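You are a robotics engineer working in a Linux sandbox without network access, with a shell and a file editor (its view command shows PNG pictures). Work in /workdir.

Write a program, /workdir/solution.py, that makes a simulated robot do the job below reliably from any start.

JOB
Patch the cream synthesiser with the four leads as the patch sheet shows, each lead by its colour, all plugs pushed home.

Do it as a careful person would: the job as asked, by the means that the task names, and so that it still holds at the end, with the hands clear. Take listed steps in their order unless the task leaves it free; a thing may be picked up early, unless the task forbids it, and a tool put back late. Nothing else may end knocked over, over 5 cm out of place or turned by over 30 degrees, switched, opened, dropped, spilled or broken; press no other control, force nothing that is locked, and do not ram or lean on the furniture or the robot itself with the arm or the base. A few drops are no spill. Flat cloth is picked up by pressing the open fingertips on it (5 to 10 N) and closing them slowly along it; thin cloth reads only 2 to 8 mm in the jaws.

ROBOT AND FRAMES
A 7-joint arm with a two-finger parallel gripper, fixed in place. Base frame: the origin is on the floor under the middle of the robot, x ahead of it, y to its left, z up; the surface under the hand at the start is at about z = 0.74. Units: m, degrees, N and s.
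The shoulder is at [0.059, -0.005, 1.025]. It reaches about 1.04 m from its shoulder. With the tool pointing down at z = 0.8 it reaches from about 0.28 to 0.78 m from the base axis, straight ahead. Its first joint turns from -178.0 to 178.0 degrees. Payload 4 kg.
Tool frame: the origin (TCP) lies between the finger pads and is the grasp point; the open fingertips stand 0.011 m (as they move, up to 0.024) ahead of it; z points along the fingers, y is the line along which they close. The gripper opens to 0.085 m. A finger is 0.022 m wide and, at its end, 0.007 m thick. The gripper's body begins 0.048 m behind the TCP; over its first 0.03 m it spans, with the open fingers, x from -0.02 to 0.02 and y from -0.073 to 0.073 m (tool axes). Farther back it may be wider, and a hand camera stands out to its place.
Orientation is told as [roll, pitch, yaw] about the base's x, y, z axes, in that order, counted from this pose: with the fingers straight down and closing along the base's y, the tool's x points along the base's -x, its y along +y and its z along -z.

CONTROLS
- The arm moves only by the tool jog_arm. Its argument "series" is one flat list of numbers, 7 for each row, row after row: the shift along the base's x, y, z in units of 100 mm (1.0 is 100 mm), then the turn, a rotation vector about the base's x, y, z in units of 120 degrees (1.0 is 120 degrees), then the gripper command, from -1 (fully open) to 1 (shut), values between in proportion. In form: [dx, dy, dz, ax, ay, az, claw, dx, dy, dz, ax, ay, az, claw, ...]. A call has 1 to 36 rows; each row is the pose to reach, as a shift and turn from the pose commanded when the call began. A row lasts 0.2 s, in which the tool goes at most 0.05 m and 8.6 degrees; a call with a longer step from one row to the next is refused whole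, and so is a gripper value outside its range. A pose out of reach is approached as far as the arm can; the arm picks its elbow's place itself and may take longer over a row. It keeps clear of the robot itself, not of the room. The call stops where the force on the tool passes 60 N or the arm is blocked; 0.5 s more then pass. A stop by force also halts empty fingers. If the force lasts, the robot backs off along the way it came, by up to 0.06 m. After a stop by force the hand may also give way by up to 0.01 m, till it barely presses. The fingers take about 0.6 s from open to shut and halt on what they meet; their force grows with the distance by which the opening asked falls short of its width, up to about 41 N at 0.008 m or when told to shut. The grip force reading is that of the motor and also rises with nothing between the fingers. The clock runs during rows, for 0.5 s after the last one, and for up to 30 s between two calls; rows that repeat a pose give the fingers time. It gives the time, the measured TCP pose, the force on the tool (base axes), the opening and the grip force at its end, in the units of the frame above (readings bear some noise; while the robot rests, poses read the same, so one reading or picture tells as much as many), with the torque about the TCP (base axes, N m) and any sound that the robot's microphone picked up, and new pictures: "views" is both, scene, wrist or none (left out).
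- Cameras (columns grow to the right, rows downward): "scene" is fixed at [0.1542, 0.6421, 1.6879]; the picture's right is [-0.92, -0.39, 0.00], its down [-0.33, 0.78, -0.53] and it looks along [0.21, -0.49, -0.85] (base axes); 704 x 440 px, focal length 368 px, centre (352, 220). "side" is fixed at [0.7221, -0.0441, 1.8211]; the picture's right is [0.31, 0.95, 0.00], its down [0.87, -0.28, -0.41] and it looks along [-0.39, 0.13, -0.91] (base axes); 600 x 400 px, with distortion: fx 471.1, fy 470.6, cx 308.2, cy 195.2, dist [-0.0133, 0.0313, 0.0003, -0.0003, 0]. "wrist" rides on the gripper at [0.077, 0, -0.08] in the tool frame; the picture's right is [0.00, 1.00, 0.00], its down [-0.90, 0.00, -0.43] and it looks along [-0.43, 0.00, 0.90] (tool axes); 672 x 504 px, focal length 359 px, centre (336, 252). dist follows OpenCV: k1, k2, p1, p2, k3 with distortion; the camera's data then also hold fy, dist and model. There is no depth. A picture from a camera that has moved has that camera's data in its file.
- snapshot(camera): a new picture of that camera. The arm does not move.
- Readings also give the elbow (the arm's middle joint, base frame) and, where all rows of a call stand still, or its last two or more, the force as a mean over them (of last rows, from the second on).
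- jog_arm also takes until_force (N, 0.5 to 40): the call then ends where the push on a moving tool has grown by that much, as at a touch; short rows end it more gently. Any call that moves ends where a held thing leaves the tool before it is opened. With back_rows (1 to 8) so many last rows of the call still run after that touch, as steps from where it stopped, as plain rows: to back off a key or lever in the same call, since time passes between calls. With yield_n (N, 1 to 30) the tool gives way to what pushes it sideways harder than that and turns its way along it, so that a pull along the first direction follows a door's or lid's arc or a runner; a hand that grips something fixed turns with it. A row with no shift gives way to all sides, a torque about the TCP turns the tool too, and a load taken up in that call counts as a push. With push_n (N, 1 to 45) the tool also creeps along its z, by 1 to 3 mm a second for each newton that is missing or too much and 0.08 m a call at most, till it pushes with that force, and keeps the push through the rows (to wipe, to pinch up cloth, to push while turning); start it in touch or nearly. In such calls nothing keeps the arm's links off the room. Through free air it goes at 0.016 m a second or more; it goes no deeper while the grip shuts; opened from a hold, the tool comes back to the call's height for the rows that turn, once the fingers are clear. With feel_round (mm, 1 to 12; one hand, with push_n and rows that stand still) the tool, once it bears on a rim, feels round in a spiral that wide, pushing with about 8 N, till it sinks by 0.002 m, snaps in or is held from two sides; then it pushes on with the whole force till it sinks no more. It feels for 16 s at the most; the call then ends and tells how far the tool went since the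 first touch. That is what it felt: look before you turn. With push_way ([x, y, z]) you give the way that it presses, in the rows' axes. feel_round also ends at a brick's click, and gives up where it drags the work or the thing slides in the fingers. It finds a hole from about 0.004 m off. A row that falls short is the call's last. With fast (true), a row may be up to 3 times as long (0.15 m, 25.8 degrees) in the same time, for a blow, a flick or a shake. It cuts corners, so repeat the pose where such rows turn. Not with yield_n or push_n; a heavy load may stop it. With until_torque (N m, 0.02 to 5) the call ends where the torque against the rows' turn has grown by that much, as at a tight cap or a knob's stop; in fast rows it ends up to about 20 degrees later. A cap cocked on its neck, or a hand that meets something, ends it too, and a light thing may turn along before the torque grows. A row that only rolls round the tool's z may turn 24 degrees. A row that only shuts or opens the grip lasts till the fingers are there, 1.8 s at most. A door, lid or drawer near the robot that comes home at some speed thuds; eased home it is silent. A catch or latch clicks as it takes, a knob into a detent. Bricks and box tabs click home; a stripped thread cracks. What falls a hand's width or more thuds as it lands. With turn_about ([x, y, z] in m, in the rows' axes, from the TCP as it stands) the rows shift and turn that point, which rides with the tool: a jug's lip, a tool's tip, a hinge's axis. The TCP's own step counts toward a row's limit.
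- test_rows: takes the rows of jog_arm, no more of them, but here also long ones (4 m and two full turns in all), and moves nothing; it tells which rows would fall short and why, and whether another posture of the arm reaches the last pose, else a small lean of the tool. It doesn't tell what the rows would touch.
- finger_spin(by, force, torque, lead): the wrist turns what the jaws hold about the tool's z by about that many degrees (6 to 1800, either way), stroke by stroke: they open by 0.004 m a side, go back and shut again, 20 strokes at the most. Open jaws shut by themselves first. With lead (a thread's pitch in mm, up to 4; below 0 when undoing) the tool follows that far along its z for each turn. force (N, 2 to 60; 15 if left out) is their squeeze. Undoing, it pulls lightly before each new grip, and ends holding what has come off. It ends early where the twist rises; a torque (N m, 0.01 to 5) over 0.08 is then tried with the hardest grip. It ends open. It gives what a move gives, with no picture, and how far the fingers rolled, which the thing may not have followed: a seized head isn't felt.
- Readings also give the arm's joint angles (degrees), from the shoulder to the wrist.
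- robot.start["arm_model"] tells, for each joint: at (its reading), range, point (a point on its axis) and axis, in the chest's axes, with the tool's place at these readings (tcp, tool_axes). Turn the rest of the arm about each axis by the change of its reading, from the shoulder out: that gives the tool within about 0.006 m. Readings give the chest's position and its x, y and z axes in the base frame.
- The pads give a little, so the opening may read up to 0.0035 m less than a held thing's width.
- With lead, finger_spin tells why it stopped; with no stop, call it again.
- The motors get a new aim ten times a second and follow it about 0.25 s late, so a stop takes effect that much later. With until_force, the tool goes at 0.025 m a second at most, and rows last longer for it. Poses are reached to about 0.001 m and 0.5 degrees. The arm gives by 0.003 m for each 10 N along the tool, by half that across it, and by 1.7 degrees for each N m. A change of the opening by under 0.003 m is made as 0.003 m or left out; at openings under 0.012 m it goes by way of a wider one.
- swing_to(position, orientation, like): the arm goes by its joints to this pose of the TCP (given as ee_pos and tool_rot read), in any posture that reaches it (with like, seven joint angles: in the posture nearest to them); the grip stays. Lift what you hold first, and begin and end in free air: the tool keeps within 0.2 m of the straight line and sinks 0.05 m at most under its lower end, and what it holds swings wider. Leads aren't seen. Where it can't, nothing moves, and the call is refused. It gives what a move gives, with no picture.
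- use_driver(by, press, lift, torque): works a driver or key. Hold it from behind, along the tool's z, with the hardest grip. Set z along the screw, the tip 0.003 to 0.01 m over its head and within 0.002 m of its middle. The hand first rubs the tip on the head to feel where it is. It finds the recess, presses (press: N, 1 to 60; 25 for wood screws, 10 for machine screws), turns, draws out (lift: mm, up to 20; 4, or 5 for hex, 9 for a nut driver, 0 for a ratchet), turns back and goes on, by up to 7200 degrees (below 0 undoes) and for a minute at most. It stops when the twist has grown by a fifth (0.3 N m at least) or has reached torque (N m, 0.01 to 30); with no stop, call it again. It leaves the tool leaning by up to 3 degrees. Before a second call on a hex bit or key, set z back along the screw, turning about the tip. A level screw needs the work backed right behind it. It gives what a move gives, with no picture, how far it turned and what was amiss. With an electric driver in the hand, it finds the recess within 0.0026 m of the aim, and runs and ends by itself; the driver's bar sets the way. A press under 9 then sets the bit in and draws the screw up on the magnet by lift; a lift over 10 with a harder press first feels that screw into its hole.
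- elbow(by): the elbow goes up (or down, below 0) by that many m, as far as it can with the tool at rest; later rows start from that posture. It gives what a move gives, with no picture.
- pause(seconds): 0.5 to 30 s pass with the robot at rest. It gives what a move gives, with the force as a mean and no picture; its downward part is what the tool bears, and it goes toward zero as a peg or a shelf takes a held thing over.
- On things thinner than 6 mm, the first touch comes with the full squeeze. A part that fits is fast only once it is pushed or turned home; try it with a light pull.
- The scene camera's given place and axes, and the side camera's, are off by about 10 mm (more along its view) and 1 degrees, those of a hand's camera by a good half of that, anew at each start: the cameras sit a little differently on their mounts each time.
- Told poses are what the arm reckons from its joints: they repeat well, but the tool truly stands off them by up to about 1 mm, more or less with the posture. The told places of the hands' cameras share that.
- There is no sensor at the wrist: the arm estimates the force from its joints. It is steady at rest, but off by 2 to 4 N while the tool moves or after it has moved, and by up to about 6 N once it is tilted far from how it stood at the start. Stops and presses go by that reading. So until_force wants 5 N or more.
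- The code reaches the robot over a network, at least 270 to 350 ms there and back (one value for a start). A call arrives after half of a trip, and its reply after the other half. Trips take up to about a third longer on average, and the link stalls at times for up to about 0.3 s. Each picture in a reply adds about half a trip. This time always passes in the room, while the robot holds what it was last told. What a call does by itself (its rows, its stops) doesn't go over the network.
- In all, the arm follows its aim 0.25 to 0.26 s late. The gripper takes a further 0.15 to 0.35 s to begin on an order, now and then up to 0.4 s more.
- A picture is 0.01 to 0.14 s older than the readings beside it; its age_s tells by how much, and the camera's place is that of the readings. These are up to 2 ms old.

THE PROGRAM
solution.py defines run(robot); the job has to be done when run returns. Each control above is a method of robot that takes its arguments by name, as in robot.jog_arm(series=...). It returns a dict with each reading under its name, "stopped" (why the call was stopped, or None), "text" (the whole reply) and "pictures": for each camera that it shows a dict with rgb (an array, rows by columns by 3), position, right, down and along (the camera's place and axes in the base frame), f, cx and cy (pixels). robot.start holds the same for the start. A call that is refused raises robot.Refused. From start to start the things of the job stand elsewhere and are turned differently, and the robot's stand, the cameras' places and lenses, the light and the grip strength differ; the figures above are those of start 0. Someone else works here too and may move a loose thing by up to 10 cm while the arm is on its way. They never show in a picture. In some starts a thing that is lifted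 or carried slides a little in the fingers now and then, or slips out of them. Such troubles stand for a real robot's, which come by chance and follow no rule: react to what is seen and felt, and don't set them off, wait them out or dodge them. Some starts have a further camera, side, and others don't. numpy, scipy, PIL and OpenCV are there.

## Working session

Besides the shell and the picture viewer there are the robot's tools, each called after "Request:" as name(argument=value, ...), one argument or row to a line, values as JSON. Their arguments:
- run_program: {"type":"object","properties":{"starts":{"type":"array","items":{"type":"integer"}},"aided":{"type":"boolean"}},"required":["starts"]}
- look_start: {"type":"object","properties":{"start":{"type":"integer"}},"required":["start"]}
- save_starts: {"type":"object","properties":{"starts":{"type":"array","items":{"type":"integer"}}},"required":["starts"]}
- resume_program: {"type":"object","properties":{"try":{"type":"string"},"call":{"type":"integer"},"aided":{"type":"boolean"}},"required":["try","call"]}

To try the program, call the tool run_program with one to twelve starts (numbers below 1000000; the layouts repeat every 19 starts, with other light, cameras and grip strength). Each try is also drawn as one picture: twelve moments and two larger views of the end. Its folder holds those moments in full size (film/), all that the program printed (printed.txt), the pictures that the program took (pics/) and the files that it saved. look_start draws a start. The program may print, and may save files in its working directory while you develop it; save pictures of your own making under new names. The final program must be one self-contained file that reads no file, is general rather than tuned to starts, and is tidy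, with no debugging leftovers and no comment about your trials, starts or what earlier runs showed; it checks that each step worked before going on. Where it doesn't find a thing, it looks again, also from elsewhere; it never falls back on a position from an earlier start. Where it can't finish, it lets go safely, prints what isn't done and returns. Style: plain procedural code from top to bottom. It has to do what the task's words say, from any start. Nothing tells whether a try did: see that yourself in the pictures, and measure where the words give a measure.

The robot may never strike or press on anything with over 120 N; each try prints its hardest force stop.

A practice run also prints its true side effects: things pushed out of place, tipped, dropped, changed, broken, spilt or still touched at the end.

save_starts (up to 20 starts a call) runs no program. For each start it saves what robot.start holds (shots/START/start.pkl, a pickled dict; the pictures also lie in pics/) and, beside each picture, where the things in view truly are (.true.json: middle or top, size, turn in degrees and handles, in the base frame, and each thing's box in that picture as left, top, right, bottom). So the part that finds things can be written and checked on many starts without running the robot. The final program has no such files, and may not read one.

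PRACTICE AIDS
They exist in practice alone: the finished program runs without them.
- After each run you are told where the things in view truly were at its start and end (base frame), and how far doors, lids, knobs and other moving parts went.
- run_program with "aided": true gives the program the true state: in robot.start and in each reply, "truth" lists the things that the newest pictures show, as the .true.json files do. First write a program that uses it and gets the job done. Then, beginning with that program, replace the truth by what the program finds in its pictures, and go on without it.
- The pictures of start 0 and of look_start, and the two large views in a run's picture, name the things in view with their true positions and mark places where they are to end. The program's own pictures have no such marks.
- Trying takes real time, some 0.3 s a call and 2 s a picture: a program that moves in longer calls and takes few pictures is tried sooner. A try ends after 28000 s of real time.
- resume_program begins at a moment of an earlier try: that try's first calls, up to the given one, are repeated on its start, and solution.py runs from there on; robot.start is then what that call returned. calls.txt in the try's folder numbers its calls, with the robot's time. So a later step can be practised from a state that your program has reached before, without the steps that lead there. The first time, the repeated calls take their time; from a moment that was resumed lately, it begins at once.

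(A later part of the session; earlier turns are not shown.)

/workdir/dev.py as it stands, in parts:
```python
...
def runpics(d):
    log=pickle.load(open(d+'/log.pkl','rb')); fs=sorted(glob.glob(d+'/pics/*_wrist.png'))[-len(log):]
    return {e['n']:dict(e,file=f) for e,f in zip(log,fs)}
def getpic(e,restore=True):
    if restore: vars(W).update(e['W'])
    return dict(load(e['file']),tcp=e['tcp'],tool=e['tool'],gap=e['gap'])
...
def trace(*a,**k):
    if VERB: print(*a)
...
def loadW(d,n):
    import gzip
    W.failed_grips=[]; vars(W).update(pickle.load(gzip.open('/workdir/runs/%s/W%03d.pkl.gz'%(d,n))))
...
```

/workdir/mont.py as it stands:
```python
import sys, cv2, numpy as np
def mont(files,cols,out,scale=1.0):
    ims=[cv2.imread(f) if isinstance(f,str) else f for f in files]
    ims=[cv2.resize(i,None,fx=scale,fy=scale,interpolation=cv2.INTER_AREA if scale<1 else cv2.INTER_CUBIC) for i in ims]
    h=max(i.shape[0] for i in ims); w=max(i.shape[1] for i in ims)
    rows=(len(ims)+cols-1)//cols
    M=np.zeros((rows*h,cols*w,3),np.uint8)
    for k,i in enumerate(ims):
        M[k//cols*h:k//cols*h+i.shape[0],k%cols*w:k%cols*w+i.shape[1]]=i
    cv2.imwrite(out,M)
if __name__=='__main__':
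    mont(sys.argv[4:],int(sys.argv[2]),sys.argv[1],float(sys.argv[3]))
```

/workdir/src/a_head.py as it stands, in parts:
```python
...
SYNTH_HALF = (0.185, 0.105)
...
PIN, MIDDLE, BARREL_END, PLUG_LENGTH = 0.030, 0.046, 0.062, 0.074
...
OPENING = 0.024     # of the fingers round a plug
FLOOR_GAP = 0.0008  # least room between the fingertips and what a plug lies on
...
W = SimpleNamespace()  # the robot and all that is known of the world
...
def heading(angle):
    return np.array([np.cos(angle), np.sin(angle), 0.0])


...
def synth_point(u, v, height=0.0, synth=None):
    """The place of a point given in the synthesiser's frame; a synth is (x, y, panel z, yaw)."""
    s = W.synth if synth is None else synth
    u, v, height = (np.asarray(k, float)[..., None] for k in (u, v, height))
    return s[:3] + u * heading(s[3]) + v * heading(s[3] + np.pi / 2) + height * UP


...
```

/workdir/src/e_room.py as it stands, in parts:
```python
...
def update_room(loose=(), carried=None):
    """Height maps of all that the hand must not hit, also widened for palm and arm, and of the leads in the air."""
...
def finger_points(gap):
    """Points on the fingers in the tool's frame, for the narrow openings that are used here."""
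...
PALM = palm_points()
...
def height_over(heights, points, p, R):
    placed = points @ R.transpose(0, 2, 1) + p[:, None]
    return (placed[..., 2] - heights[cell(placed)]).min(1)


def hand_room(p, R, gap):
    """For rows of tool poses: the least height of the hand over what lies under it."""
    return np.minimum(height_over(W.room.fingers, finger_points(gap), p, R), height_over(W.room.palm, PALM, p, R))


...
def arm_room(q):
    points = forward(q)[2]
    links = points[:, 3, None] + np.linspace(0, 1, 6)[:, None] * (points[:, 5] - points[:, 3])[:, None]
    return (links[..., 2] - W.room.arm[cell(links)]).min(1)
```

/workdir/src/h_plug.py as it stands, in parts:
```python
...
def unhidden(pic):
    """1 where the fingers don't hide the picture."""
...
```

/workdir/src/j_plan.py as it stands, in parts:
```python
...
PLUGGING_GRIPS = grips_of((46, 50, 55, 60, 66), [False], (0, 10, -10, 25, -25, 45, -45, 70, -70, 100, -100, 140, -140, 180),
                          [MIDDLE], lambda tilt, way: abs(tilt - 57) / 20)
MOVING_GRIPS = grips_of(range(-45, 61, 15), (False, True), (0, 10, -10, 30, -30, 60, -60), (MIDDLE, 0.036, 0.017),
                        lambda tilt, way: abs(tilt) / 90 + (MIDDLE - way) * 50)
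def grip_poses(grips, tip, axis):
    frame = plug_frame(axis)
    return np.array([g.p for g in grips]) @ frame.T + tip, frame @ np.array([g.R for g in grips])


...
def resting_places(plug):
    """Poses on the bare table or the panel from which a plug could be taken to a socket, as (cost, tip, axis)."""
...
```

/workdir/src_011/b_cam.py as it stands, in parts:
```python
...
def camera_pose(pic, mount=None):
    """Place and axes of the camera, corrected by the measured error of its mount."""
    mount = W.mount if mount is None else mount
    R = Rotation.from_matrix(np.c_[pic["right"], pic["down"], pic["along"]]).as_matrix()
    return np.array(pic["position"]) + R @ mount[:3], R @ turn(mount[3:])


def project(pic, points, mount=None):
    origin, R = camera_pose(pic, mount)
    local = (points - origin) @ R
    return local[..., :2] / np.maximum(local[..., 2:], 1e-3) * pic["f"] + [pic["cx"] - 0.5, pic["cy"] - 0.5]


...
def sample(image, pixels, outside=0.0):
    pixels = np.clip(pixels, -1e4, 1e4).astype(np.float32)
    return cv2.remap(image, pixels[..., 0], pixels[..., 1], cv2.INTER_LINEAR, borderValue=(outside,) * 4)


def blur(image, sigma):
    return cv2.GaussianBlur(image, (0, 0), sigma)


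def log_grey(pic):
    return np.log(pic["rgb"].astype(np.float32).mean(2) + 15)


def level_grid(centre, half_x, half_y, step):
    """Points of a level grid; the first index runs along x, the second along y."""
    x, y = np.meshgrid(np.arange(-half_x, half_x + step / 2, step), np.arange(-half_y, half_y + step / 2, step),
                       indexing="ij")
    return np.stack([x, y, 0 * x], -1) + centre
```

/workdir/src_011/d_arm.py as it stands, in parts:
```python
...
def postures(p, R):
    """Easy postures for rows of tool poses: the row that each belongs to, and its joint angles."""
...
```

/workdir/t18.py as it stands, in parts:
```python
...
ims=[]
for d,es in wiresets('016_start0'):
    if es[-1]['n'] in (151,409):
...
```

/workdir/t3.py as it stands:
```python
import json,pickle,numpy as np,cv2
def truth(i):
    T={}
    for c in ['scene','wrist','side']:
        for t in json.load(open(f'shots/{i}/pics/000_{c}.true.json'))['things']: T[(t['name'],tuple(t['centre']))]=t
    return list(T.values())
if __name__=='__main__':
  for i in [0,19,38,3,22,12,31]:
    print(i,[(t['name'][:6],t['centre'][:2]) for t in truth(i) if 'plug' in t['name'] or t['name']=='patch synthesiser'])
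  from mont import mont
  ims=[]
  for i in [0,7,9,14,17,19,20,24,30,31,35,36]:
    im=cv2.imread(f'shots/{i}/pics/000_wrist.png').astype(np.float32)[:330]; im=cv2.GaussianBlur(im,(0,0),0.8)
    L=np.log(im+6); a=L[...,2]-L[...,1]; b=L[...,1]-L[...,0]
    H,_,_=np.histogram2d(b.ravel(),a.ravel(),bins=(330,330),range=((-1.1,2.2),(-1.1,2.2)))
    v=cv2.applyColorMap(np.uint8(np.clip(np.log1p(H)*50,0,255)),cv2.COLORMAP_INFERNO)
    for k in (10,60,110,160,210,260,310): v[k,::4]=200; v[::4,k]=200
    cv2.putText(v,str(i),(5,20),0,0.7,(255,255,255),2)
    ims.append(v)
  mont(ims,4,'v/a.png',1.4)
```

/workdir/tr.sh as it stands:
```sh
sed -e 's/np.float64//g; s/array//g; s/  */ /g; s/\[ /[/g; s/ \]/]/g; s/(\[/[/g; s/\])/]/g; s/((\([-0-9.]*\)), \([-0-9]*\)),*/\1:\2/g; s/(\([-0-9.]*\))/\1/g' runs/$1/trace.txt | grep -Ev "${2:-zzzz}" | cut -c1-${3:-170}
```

```bash
cd /workdir; python3 - <<'E'
exec(open('/workdir/dev.py').read())
for d,n,colour in (('016_start8',305,'red'),('016_start16',325,'red'),('016_start8',77,'blue')):
    loadW(d,n); plug=[p for p in W.loose if p.colour==colour][0]; update_room([o for o in W.loose if o is not plug],colour)
    grips=PLUGGING_GRIPS if colour=='red' else MOVING_GRIPS
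    p,R=grip_poses(grips,plug.tip,plug.axis)
    op=np.array([g.opening for g in grips]); room=np.where(op==OPENING,hand_room(p,R,OPENING),hand_room(p,R,0.02))
    f=np.flatnonzero(room>FLOOR_GAP); print(d,len(f),room.max(),grips[room.argmax()].kind,sorted({grips[k].kind[:3] for k in f})[:12])
    if len(f):
        row,q=postures(p[f],R[f]); print(' postures',len(row),'reach',np.linalg.norm(p[f]-0.31*R[f,:,2]-W.arm.points[1],axis=1).min())
        if len(row): print(np.degrees(q[:3]).round(),arm_room(q).max())
    else:
        k=room.argmax(); print(' fingers',height_over(W.room.fingers,finger_points(op[k]),p[k:k+1],R[k:k+1]),'palm',height_over(W.room.palm,PALM,p[k:k+1],R[k:k+1]))
    print(' loose',[(o.colour,o.middle.round(3)) for o in W.loose]); 
    r=resting_places(plug)[:3]; print([(round(float(c),2),(t-MIDDLE*a).round(3),a.round(2)) for c,t,a in r])
E
```

```text
016_start8 40 0.005047077575723646 (46, False, 0, 0.046) [(46, False, -10), (46, False, 0), (46, False, 10), (50, False, -10), (50, False, 0), (50, False, 10), (55, False, -10), (55, False, 0), (55, False, 10), (60, False, -10), (60, False, 0), (60, False, 10)]
 postures 0 reach 0.7413482853936451
 loose [('red', array([0.387, 0.577, 0.747])), ('red', array([0.426, 0.46 , 0.743]))]
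[(0.56, array([0.412, 0.6  , 0.747]), array([-0.5 ,  0.87,  0.  ])), (0.6, array([0.388, 0.576, 0.747]), array([-0.71,  0.71,  0.  ])), (0.64, array([0.412, 0.624, 0.747]), array([-0.5 ,  0.87,  0.  ]))]
016_start16 0 -0.0014467723740861915 (46, False, -25, 0.046) []
 fingers [-0.0014] palm [0.0149]
 loose [('red', array([0.357, 0.524, 0.748]))]
[(0.58, array([0.388, 0.528, 0.747]), array([0.26, 0.97, 0.  ])), (0.59, array([0.388, 0.552, 0.747]), array([0.26, 0.97, 0.  ])), (0.62, array([0.364, 0.528, 0.747]), array([0., 1., 0.]))]
016_start8 6 0.0011647564914597508 (-45, False, -10, 0.017) [(-45, False, -10), (-45, True, -10), (-30, False, -10), (-30, True, -10)]
 postures 0 reach 0.12030147779725975
 loose [('blue', array([0.437, 0.027, 0.747])), ('yellow', array([ 0.416, -0.075,  0.747])), ('yellow', array([ 0.419, -0.119,  0.747])), ('green', array([ 0.505, -0.164,  0.748]))]
[(0.72, array([ 0.46 , -0.024,  0.747]), array([-0.5 ,  0.87,  0.  ])), (0.77, array([ 0.46 , -0.024,  0.747]), array([-0.71,  0.71,  0.  ])), (0.8, array([ 0.46 , -0.024,  0.747]), array([-0.26,  0.97,  0.  ]))]
```

```bash
cd /workdir; python3 - <<'E'
exec(open('/workdir/dev.py').read())
ims=[]
for d,ns in (('016_start5',(174,177)),('016_start0',(251,64)),('016_start16',(75,))):
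    P=runpics('runs/'+d)
    for n in ns:
        im=cv2.imread(P[n]['file']); cv2.putText(im,str(n),(5,22),0,0.8,(255,0,255),2); ims.append(im)
mont(ims,3,'v/a.png',0.66)
E
grep -h "inspect" runs/016_*/trace.txt | sed 's/np.float64//g; s/[(),]//g' | awk '{printf "%s:", $4; for(i=5;i<=NF;i+=4) printf " %s%s %.1f q%.2f |",$i,$(i+1),$(i+2)*1000,$(i+3); print ""}'
```

```text
5: [00 0.0 q0.71 | 01 0.0 q0.24 | 02 -2.0 q0.22 | 10 -0.5 q0.68 | 11 -0.5 q0.66 | 12 -0.5 q0.70 | 20 0.0 q0.67 | 21 0.0 q0.71 | 22 -1.5 q0.28 | 30 0.0 q0.66 | 31 5.0 q0.23 | 32 0.0 q0.64 |
0: None 0.0 q0.00 |
4: [00 -1.0 q0.68 | 01 -2.0 q0.32 | 02 -1.5 q0.33 | 10 1.0 q0.67 | 11 -1.0 q0.71 | 12 -1.0 q0.71 | 20 5.5 q0.36 | 21 -1.0 q0.65 | 22 -2.0 q0.25 | 30 -1.0 q0.71 | 31 -1.0 q0.27 | 32 -1.0 q0.58 |
4: [00 -2.0 q0.32 | 01 -1.5 q0.30 | 02 -2.0 q0.29 | 10 4.0 q0.25 | 11 -0.5 q0.69 | 12 -0.5 q0.71 | 20 0.0 q0.68 | 21 2.5 q0.65 | 22 -1.0 q0.37 | 30 0.0 q0.65 | 31 -0.5 q0.24 | 32 0.0 q0.69 |
```

View /workdir/v/a.png

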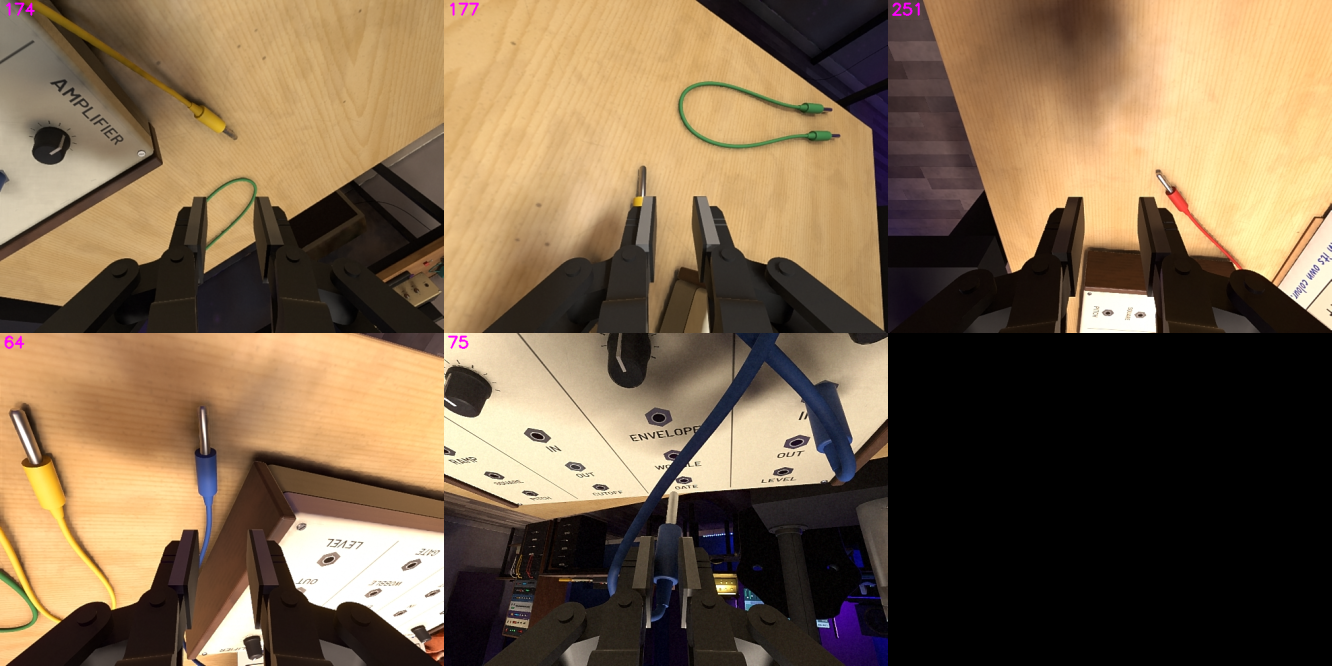

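```bash
cd /workdir; cat >> src/c_synth.py <<'E'


PRINT_STEP, PRINT_RANGE = 0.0015, 0.126


def panel_print(pics, border):
    """The dark marks that the pictures show at the panel's level, on a grid in the synthesiser's frame."""
    grid = level_grid(np.zeros(3), SYNTH_HALF[0] + border, SYNTH_HALF[1] + border, PRINT_STEP)
    points, total, count = synth_point(grid[..., 0], grid[..., 1]), 0.0, 0.0
    for pic in pics:
        pixels, sight = project(pic, points), points - camera_pose(pic)[0]
        seen = sample(unhidden(pic), pixels) * (-sight[..., 2] / (sight**2).sum(-1) > 1.1).astype(np.float32)
        grey = sample(blur(log_grey(pic), 0.6), pixels)
        total += np.clip(blur(grey * seen, 3) / (blur(seen, 3) + 1e-3) - blur(grey, 0.5), -0.15, 0.15) * (seen > 0.99)
        count += seen
    return (total / np.maximum(count, 1)).astype(np.float32)


def match_print(pics):
    """The pose near the known one at which the panel's print fits the pictures best, and how clearly it does."""
    image, best, scores = panel_print(pics, PRINT_RANGE), (0.0, W.synth), 0.0
    for yaw in np.radians(np.r_[-18:19:1.5]):
        rotation = cv2.getRotationMatrix2D((np.array(W.print.shape[::-1]) - 1) / 2, np.degrees(yaw), 1)
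        score = cv2.matchTemplate(image, cv2.warpAffine(W.print, rotation, W.print.shape[::-1]), cv2.TM_CCORR)
        scores = np.maximum(scores, score)
        _, top, _, at = cv2.minMaxLoc(score)
        if top > best[0]:
            best = (top, np.r_[synth_point(*(np.array(at[::-1]) * PRINT_STEP - PRINT_RANGE)), W.synth[3] + yaw])
    stay = len(scores) // 2
    return best[1], best[0] / (W.print**2).sum(), scores[stay - 3:stay + 4, stay - 3:stay + 4].max() / (W.print**2).sum()
E
cat > t19.py <<'E'
exec(open('/workdir/dev.py').read())
for d in sorted(glob.glob('runs/'+sys.argv[1])):
    P=runpics(d); ns=sorted(P)
    kn=[int(l.split()[0]) for l in open(d+'/trace.txt') if ' known ' in l][0]
    cal=[getpic(P[n],False) for n in ns if n<=kn][-6:]
    vars(W).update(P[min(n for n in ns if n>kn)]['W']); W.print=panel_print(cal,0)
    cv2.imwrite('v/print.png',np.clip(128-W.print.T[::-1]*800,0,255))
    holds={int(l.split()[0]) for l in open(d+'/trace.txt') if ' holes ' in l}
    rng=np.random.default_rng(0); res={'aim':[],'other':[]}
    for n in [n for n in ns if n>kn][::3]:
        pic=getpic(P[n]); true=W.synth.copy()
        if d.endswith('16') and n>70: true=np.array([0.5025,0.2567,0.7982,-1.8396])
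        W.synth=true.copy(); t=time.time(); s,top,stay=match_print([pic]); e0=np.linalg.norm((s-true)*[1,1,1,0.1]); r0=stay/max(top,1e-9); top0=top
        W.synth=true+np.r_[[0.085*heading(true[3]),0.044*heading(true[3]+np.pi/2),rng.uniform(0.02,.1)*heading(rng.uniform(0,7))][n%3]*rng.choice([-1,1]),rng.uniform(-.05,.05)]
        s,top,stay=match_print([pic]); e1=np.linalg.norm((s-true)*[1,1,1,0.1])
        res['aim' if n in holds else 'other'].append((n,e0,top0,r0,e1,top,stay/max(top,1e-9)))
    for k,r in res.items():
        r=np.array(r); good=r[:,4]<0.008
        print(d[5:],k,len(r),'still wrong',[(int(x[0]),round(x[2],3),round(x[3],2)) for x in r if x[1]>0.008][:6],'| moved found',good.sum(),'top',np.percentile(r[good,5],[0,10,50]).round(3),'stay ratio',np.percentile(r[good,6],[50,90,100]).round(2),'wrong tops',r[~good,5].max(initial=0).round(3),'err',r[good,4].max().round(4),round((time.time()-t)/2,2))
E
(python3 t19.py '016_start[05]' > o1.txt & python3 t19.py '016_start[18]*' > o2.txt; wait; cat o1.txt o2.txt | sed 's/np.float64//g')
```

```text
016_start0 aim 4 still wrong [] | moved found 4 top [0.18  0.21  0.292] stay ratio [0.35 0.6  0.66] wrong tops 0.0 err 0.0015 0.09
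016_start0 other 32 still wrong [(25, (0.123), (0.29)), (35, (0.085), (0.54)), (59, (0.135), (0.91)), (91, (0.032), (0.0)), (125, (0.065), (0.01)), (159, (0.041), (0.0))] | moved found 21 top [0.082 0.092 0.472] stay ratio [0.46 0.62 0.91] wrong tops 0.135 err 0.0043 0.09
016_start5 aim 4 still wrong [] | moved found 4 top [0.214 0.219 0.267] stay ratio [0.62 0.74 0.75] wrong tops 0.0 err 0.0018 0.1
016_start5 other 55 still wrong [(158, (0.034), (0.0)), (177, (0.049), (0.05)), (211, (0.041), (0.0)), (234, (0.04), (0.0)), (272, (0.084), (0.87)), (287, (0.056), (0.07))] | moved found 39 top [0.048 0.096 0.259] stay ratio [0.38 0.71 0.95] wrong tops 0.09 err 0.0031 0.11
016_start16 aim 8 still wrong [] | moved found 8 top [0.196 0.227 0.38 ] stay ratio [0.4  0.63 0.72] wrong tops 0.0 err 0.0027 0.12
016_start16 other 45 still wrong [(25, (0.11), (0.18)), (35, (0.082), (0.77)), (70, (0.048), (0.26)), (189, (0.089), (0.97)), (257, (0.104), (0.84)), (292, (0.055), (0.74))] | moved found 24 top [0.065 0.102 0.554] stay ratio [0.46 0.69 0.83] wrong tops 0.114 err 0.0056 0.12
016_start8 aim 12 still wrong [] | moved found 12 top [0.177 0.191 0.213] stay ratio [0.58 0.84 0.88] wrong tops 0.0 err 0.0052 0.11
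016_start8 other 61 still wrong [(35, (0.067), (0.96)), (81, (0.066), (0.49)), (120, (0.058), (0.52)), (152, (0.059), (0.58)), (176, (0.057), (0.05)), (206, (0.07), (0.19))] | moved found 40 top [0.041 0.123 0.515] stay ratio [0.4  0.62 0.73] wrong tops 0.104 err 0.006 0.11[ WARN:0@0.601] global loadsave.cpp:1063 imwrite_ Unsupported depth image for selected encoder is fallbacked to CV_8U.
[ WARN:0@0.602] global loadsave.cpp:1063 imwrite_ Unsupported depth image for selected encoder is fallbacked to CV_8U.
```

```bash
cd /workdir; ls; wc -l src/*; cat build.sh; cat src/a_head.py src/b_cam.py
```

```text
az.py
base.py
build.sh
dev.py
e1.py
e2.py
e3.py
e4.py
e5.py
ed.py
fin.py
g1.py
keep_011.py
kin.py
kn.py
mkres.py
mont.py
o1.txt
o2.txt
pics
runs
shots
solution.py
sp.py
src
src_011
src_old
start0
sy.py
t1.py
t10.py
t11.py
t12.py
t12a.py
t13.py
t14.py
t15.py
t16.py
t17.py
t18.py
t19.py
t2.py
t3.py
t4.py
t5.py
t6.py
t7.py
t8.py
t9.py
tr.sh
v
x.py
x0.npy
x_data.py
   92 src/a_head.py
   51 src/b_cam.py
  140 src/c_synth.py
   77 src/d_arm.py
  106 src/e_room.py
  157 src/f_move.py
   53 src/g_sheet.py
  254 src/h_plug.py
  224 src/i_survey.py
  166 src/j_plan.py
  248 src/k_act.py
   77 src/l_main.py
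   40 src/z_debug.py
 1685 total
cd /workdir && cat src/[a-z]_*.py > solution.py && python3 -c "import ast;ast.parse(open('solution.py').read())" && wc -l solution.py
"""Patch the synthesiser as its patch sheet shows.

Lengths are in metres and in the base frame; angles are in radians unless a name says otherwise.
A plug is told by its tip and by its axis, which points from the cable to the tip.
"""
from types import SimpleNamespace

import cv2
import numpy as np
from scipy import ndimage
from scipy.optimize import least_squares, minimize
from scipy.spatial.transform import Rotation

UP = np.array([0.0, 0.0, 1.0])
TOOL_DOWN = np.diag([-1.0, 1.0, -1.0])
CAMERA_IN_TOOL = np.array([0.077, 0.0, -0.08])
COLOURS = ("red", "blue", "yellow", "green")

# The synthesiser in its own frame: u to the right, v to the back, from the middle of its panel.
SYNTH_HEIGHT, NUT = 0.058, 0.0008
SYNTH_HALF = (0.185, 0.105)
SOCKETS = {(col, row): ((col - 1.5) * 0.085, 0.0187 - 0.044 * row) for col in range(4) for row in range(3)}
KNOBS = [((col - 1.5) * 0.085, 0.064) for col in range(4)]

# The sheet: the height of its middle, its lean, and its socket symbols in the order of SOCKETS.
SHEET_MIDDLE, SHEET_LEAN = 0.133, np.radians(30)
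SYMBOL_RIGHT = np.array([(col - 1.5) * 0.0968 for col, _ in SOCKETS])
SYMBOL_UP = np.array([(1 - row) * 0.0714 for _, row in SOCKETS])

# A plug, measured from its tip.
PIN, MIDDLE, BARREL_END, PLUG_LENGTH = 0.030, 0.046, 0.062, 0.074
PIN_RADIUS, BARREL_RADIUS = 0.0032, 0.007

OPENING = 0.024     # of the fingers round a plug
FLOOR_GAP = 0.0008  # least room between the fingertips and what a plug lies on
HOVER = 0.06        # height from which a plug is approached, and to which it is lifted
AIM_HEIGHT = 0.03   # of a plug's tip over its socket, for the last look
ARM_STIFFNESS = 2400  # N/m

W = SimpleNamespace()  # the robot and all that is known of the world


# ---------------------------------------------------------------- geometry

def unit(v):
    return np.asarray(v, float) / np.linalg.norm(v)


def heading(angle):
    return np.array([np.cos(angle), np.sin(angle), 0.0])


def turn(rotvec):
    return Rotation.from_rotvec(rotvec).as_matrix()


def rotation_of(rpy_deg):
    return Rotation.from_euler("xyz", rpy_deg, degrees=True).as_matrix() @ TOOL_DOWN


def rpy_of(R):
    return Rotation.from_matrix(R @ TOOL_DOWN.T).as_euler("xyz", degrees=True)


def synth_point(u, v, height=0.0, synth=None):
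    """The place of a point given in the synthesiser's frame; a synth is (x, y, panel z, yaw)."""
    s = W.synth if synth is None else synth
    u, v, height = (np.asarray(k, float)[..., None] for k in (u, v, height))
    return s[:3] + u * heading(s[3]) + v * heading(s[3] + np.pi / 2) + height * UP


def synth_uv(points):
    d = points - W.synth[:3]
    return d @ heading(W.synth[3]), d @ heading(W.synth[3] + np.pi / 2)


def socket_point(socket):
    return synth_point(*SOCKETS[socket])


def free_sockets(colour):
    return [socket for socket in W.patch[colour] if socket not in W.seated]


def anchors(colour):
    """Where a lead leaves those of its plugs that stand in sockets."""
    return [socket_point(socket) + (PLUG_LENGTH - PIN) * UP for socket in W.seated if W.seated[socket] == colour]


def slack(colour, ends):
    """For rows of places: how much farther the lead could easily reach."""
    return np.min([np.ones(len(ends))] + [0.32 - np.linalg.norm(ends - a, axis=1) for a in anchors(colour)], 0)


# ---------------------------------------------------------------- the hand camera

def camera_pose(pic, mount=None):
    """Place and axes of the camera, corrected by the measured error of its mount."""
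    mount = W.mount if mount is None else mount
    R = Rotation.from_matrix(np.c_[pic["right"], pic["down"], pic["along"]]).as_matrix()
    return np.array(pic["position"]) + R @ mount[:3], R @ turn(mount[3:])


def project(pic, points, mount=None):
    origin, R = camera_pose(pic, mount)
    local = (points - origin) @ R
    return local[..., :2] / np.maximum(local[..., 2:], 1e-3) * pic["f"] + [pic["cx"] - 0.5, pic["cy"] - 0.5]


def rays(pic, pixels, mount=None):
    origin, R = camera_pose(pic, mount)
    flat = (np.asarray(pixels, float) - [pic["cx"] - 0.5, pic["cy"] - 0.5]) / pic["f"]
    return origin, flat @ R[:, :2].T + R[:, 2]


def on_level(pic, pixels, z, mount=None):
    origin, ray = rays(pic, pixels, mount)
    return origin + ray * ((z - origin[2]) / ray[..., 2:])


def in_picture(pic, pixels, margin=0):
    rows, columns = pic["rgb"].shape[:2]
    return ((pixels >= margin) & (pixels < [columns - margin, rows - margin])).all(-1)


def sample(image, pixels, outside=0.0):
    pixels = np.clip(pixels, -1e4, 1e4).astype(np.float32)
    return cv2.remap(image, pixels[..., 0], pixels[..., 1], cv2.INTER_LINEAR, borderValue=(outside,) * 4)


def blur(image, sigma):
    return cv2.GaussianBlur(image, (0, 0), sigma)


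def log_grey(pic):
    return np.log(pic["rgb"].astype(np.float32).mean(2) + 15)


def level_grid(centre, half_x, half_y, step):
    """Points of a level grid; the first index runs along x, the second along y."""
    x, y = np.meshgrid(np.arange(-half_x, half_x + step / 2, step), np.arange(-half_y, half_y + step / 2, step),
                       indexing="ij")
    return np.stack([x, y, 0 * x], -1) + centre
```

```bash
cd /workdir; cat src/c_synth.py src/d_arm.py
```

```text
# ---------------------------------------------------------------- finding the synthesiser

def search_synth(pic):
    """Match a drawing of the panel, its dark cheeks and its knobs. Gives the score and the pose."""
    step, z = 0.003, W.table + SYNTH_HEIGHT
    grid = level_grid(np.array([0.5, 0.1, z]), 0.55, 0.75, step)
    grey = log_grey(pic)
    image = sample(grey, project(pic, grid), float(np.median(grey)))
    image = blur(image, 0.8) - blur(image, 6)
    local = level_grid(np.zeros(3), 0.219, 0.219, step)
    best = (0.0, None)
    for yaw in np.radians(np.arange(-180, 180, 2.5)):
        u, v = local @ heading(yaw), local @ heading(yaw + np.pi / 2)
        drawing = np.zeros(u.shape, np.float32)
        body = (abs(u) < SYNTH_HALF[0] + 0.002) & (abs(v) < SYNTH_HALF[1])
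        drawing[body] = 0.25
        drawing[body & (abs(u) > 0.174)] = -1.0
        for ku, kv in KNOBS:
            drawing[np.hypot(u - ku, v - kv) < 0.011] = -1.5
        score = cv2.matchTemplate(image, blur(drawing, 1.2) - blur(drawing, 6), cv2.TM_CCORR)
        _, top, _, (j, i) = cv2.minMaxLoc(score)
        if top > best[0]:
            n = len(local)
            near = (abs(u) < SYNTH_HALF[0] + 0.01) & (abs(v) < SYNTH_HALF[1])
            fit = np.corrcoef(image[i:i + n, j:j + n][near], (blur(drawing, 1.2) - blur(drawing, 6))[near])[0, 1]
            best = (top, fit, np.r_[grid[i + n // 2, j + n // 2], yaw])
    return best[1:]


HOLE_STEP = 0.0004


def hole_response(image):
    """How much each place of a flattened picture looks like a dark hole in a lighter nut."""
    grid = level_grid(np.zeros(3), 0.0064, 0.0064, HOLE_STEP)
    r, angle = np.hypot(grid[..., 0], grid[..., 1]), np.arctan2(grid[..., 1], grid[..., 0])
    disc, ring = np.clip((0.0037 - r) / 0.0006, 0, 1), np.clip((0.001 - abs(r - 0.0048)) / 0.0004, 0, 1)
    sides = []
    for side in np.arange(6) * np.pi / 3:
        part = np.maximum(0, np.cos(angle - side)) ** 2
        kernel = ring * part / (ring * part).sum() - disc * part / (disc * part).sum()
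        sides.append(cv2.filter2D(image, -1, kernel.astype(np.float32)))
    return np.min(sides, 0), np.mean(sides, 0)


def peak(response):
    """The place of the highest value, finer than the grid, or None where it lies on the border."""
    i, j = np.unravel_index(response.argmax(), response.shape)
    if not (0 < i < response.shape[0] - 1 and 0 < j < response.shape[1] - 1):
        return None
    lines = (response[i - 1:i + 2, j], response[i, j - 1:j + 2])
    return np.array([i, j]) + [(c - a) / (2 * (2 * b - a - c) + 1e-9) for a, b, c in lines]


def find_holes(pic, shift, slack):
    """Pixels of the free sockets, if all lie within shift of their places and each within slack more."""
    grey, half, n = log_grey(pic), shift + slack + 0.0064, int(round(slack / HOLE_STEP))
    local = level_grid(np.zeros(3), half, half, HOLE_STEP)
    found = {}
    for socket in SOCKETS:
        pixels = project(pic, local + socket_point(socket) + NUT * UP)
        if socket not in W.seated and in_picture(pic, pixels[len(local) // 2, len(local) // 2], 4):
            found[socket] = hole_response(sample(grey, pixels, float(grey.max())))
    if not found:
        return {}
    total = sum(np.clip(cv2.dilate(least, np.ones((n, n))), 0, 0.4) for least, _ in found.values())
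    total = blur(total, 2)[16 + n:-16 - n, 16 + n:-16 - n]
    i, j = np.array(np.unravel_index(total.argmax(), total.shape)) + 16
    holes = {}
    for socket, (least, mean) in found.items():
        window = np.s_[i:i + 2 * n + 1, j:j + 2 * n + 1]
        at = peak((mean + np.minimum(0, least - 0.5 * mean))[window])
        if at is not None and least[window][tuple(np.rint(at).astype(int))] > 0.12:
            holes[socket] = project(pic, socket_point(socket) + local[i, j] + np.r_[at * HOLE_STEP, NUT])
    return holes


def fit_synth(pics, holes, with_mount):
    """Fit the synthesiser's place on the table, and if asked the camera's mount, to the holes. Gives their misses."""
    def misses(x):
        return np.concatenate([
            (on_level(pic, np.array(list(seen.values())), x[2] + NUT, x[4:])
             - synth_point(*np.array([SOCKETS[s] for s in seen]).T, synth=x[:4]))[:, :2]
            for pic, seen in zip(pics, holes) if seen])

    start = np.r_[W.synth, W.mount]
    free = [0, 1, 3] + [4, 5, 6, 7, 8, 9] * with_mount
    spread = np.array([0.1, 0.1, 0.0, 0.2, 0.01, 0.01, 0.015, 0.015, 0.015, 0.015])[free]

    def filled(y):
        x = start.copy()
        x[free] += y * spread
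        return x

    fit = least_squares(lambda y: np.r_[misses(filled(y)).ravel() / 0.0003, y], np.zeros(len(free)), loss="soft_l1")
    x = filled(fit.x)
    W.synth, W.mount = x[:4], x[4:]
    return np.linalg.norm(misses(x), axis=1)


def calibrate(pics):
    """Measure the camera's mount and the synthesiser's pose from pictures of its holes."""
    for count, shift, slack in ((1, 0.024, 0.006), (len(pics), 0.02, 0.005), (len(pics), 0.002, 0.003)):
        holes = [find_holes(pic, shift, slack) for pic in pics[:count]]
        if not any(holes):
            return False
        misses = fit_synth(pics, holes, True)
    return sum(len(seen) >= 4 for seen in holes) >= 3 and np.median(misses) < 0.0006


PRINT_STEP, PRINT_RANGE = 0.0015, 0.126


def panel_print(pics, border):
    """The dark marks that the pictures show at the panel's level, on a grid in the synthesiser's frame."""
    grid = level_grid(np.zeros(3), SYNTH_HALF[0] + border, SYNTH_HALF[1] + border, PRINT_STEP)
    points, total, count = synth_point(grid[..., 0], grid[..., 1]), 0.0, 0.0
    for pic in pics:
        pixels, sight = project(pic, points), points - camera_pose(pic)[0]
        seen = sample(unhidden(pic), pixels) * (-sight[..., 2] / (sight**2).sum(-1) > 1.1).astype(np.float32)
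        grey = sample(blur(log_grey(pic), 0.6), pixels)
        total += np.clip(blur(grey * seen, 3) / (blur(seen, 3) + 1e-3) - blur(grey, 0.5), -0.15, 0.15) * (seen > 0.99)
        count += seen
    return (total / np.maximum(count, 1)).astype(np.float32)


def match_print(pics):
    """The pose near the known one at which the panel's print fits the pictures best, and how clearly it does."""
    image, best, scores = panel_print(pics, PRINT_RANGE), (0.0, W.synth), 0.0
    for yaw in np.radians(np.r_[-18:19:1.5]):
        rotation = cv2.getRotationMatrix2D((np.array(W.print.shape[::-1]) - 1) / 2, np.degrees(yaw), 1)
        score = cv2.matchTemplate(image, cv2.warpAffine(W.print, rotation, W.print.shape[::-1]), cv2.TM_CCORR)
        scores = np.maximum(scores, score)
        _, top, _, at = cv2.minMaxLoc(score)
        if top > best[0]:
            best = (top, np.r_[synth_point(*(np.array(at[::-1]) * PRINT_STEP - PRINT_RANGE)), W.synth[3] + yaw])
    stay = len(scores) // 2
    return best[1], best[0] / (W.print**2).sum(), scores[stay - 3:stay + 4, stay - 3:stay + 4].max() / (W.print**2).sum()


# ---------------------------------------------------------------- the arm's kinematics

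def read_arm(start):
    model, chest = start["arm_model"], np.array(start["chest axes"])
    axes = np.array(model["axis"]) @ chest
    axes /= np.linalg.norm(axes, axis=1, keepdims=True)
    W.arm = SimpleNamespace(
        at=np.radians(model["at"]), limits=np.radians(model["range"]), axes=axes,
        points=np.array(model["point"]) @ chest + start["chest position"],
        cross=np.array([np.cross(np.eye(3), a) for a in axes]),
        tcp=np.array(start["ee_pos"]), R=rotation_of(start["tool_rot"]))


def forward(q):
    """For rows of joint angles: the TCP, the tool's axes, and the places and axes of the joints."""
    arm, n = W.arm, len(q)
    R, shift = np.tile(np.eye(3), (n, 1, 1)), np.zeros((n, 3))
    points, axes = np.zeros((n, 7, 3)), np.zeros((n, 7, 3))
    for j in range(7):
        points[:, j], axes[:, j] = R @ arm.points[j] + shift, R @ arm.axes[j]
        angle, K = (q[:, j] - arm.at[j])[:, None, None], arm.cross[j]
        R = R @ (np.eye(3) + np.sin(angle) * K + (1 - np.cos(angle)) * (K @ K))
        shift = points[:, j] - R @ arm.points[j]
    return R @ arm.tcp + shift, R @ arm.R, points, axes


def limit_depth(q):
    """How far each joint is within half a radian of its limits, with a sign."""
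    return np.maximum(0, q - W.arm.limits[:, 1] + 0.5) - np.maximum(0, W.arm.limits[:, 0] + 0.5 - q)


def strain(q):
    """A cost for postures with a joint near its limit, a twisted upper arm or a straight wrist."""
    return 6 * (limit_depth(q) ** 2).sum(-1) + 0.5 * q[..., 2] ** 2 + 2 * np.maximum(0, 0.3 - abs(q[..., 5]))


def inverse(p, R, q, rounds=30, ease=True, turn_weight=0.3):
    """Joint angles near the rows of q that put the tool at (p, R), and which of them get there."""
    low, high = (W.arm.limits + np.radians([5, -5])).T
    for k in range(rounds):
        tcp, axes_now, points, axes = forward(q)
        twist = Rotation.from_matrix(R @ axes_now.transpose(0, 2, 1)).as_rotvec()
        error = np.c_[p - tcp, turn_weight * twist]
        J = np.concatenate([np.cross(axes, tcp[:, None] - points), turn_weight * axes], 2)
        wish = np.zeros_like(q)
        if ease and k < rounds - 8:
            wish -= 0.9 * limit_depth(q)
            wish[:, 2] -= 0.15 * q[:, 2]
        rest = error - (wish[:, None] @ J)[:, 0]
        step = wish + (J @ np.linalg.solve(J.transpose(0, 2, 1) @ J + 1e-4 * np.eye(6), rest[..., None]))[..., 0]
        q = np.clip(q + step / np.maximum(1, abs(step).max(1, keepdims=True) / 0.5), low, high)
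    return q, np.linalg.norm(error, axis=1) < 5e-4


def postures(p, R):
    """Easy postures for rows of tool poses: the row that each belongs to, and its joint angles."""
    wrists = np.radians([(0, 70, -100), (0, 70, 100), (-80, 60, -90), (-80, 60, 90), (80, 60, -90), (80, 60, 90),
                         (0, -50, -100), (0, -50, 100)])
    row = np.repeat(np.arange(len(p)), len(wrists))
    wrist_place = (p - 0.31 * R[:, :, 2] - W.arm.points[1])[row]
    q = np.zeros((len(row), 7))
    q[:, 0], q[:, 1], q[:, 3] = np.arctan2(wrist_place[:, 1], wrist_place[:, 0]), 0.5, 1.4
    q[:, 4:] = np.tile(wrists, (len(p), 1))
    near = np.linalg.norm(wrist_place, axis=1) < 0.74
    row, q = row[near], q[near]
    if not len(row):
        return row, q
    q, reached = inverse(p[row], R[row], q)
    reached &= (abs(q[:, 2]) < 1.4) & (q[:, 1] > -0.7) & (q[:, 3] > 0.25)
    return row[reached], q[reached]


def effort(q, other):
    """A cost for going from one posture to another."""
    return 0.5 * abs(q - other).max(-1) + 0.1 * abs(q - other).sum(-1)
```

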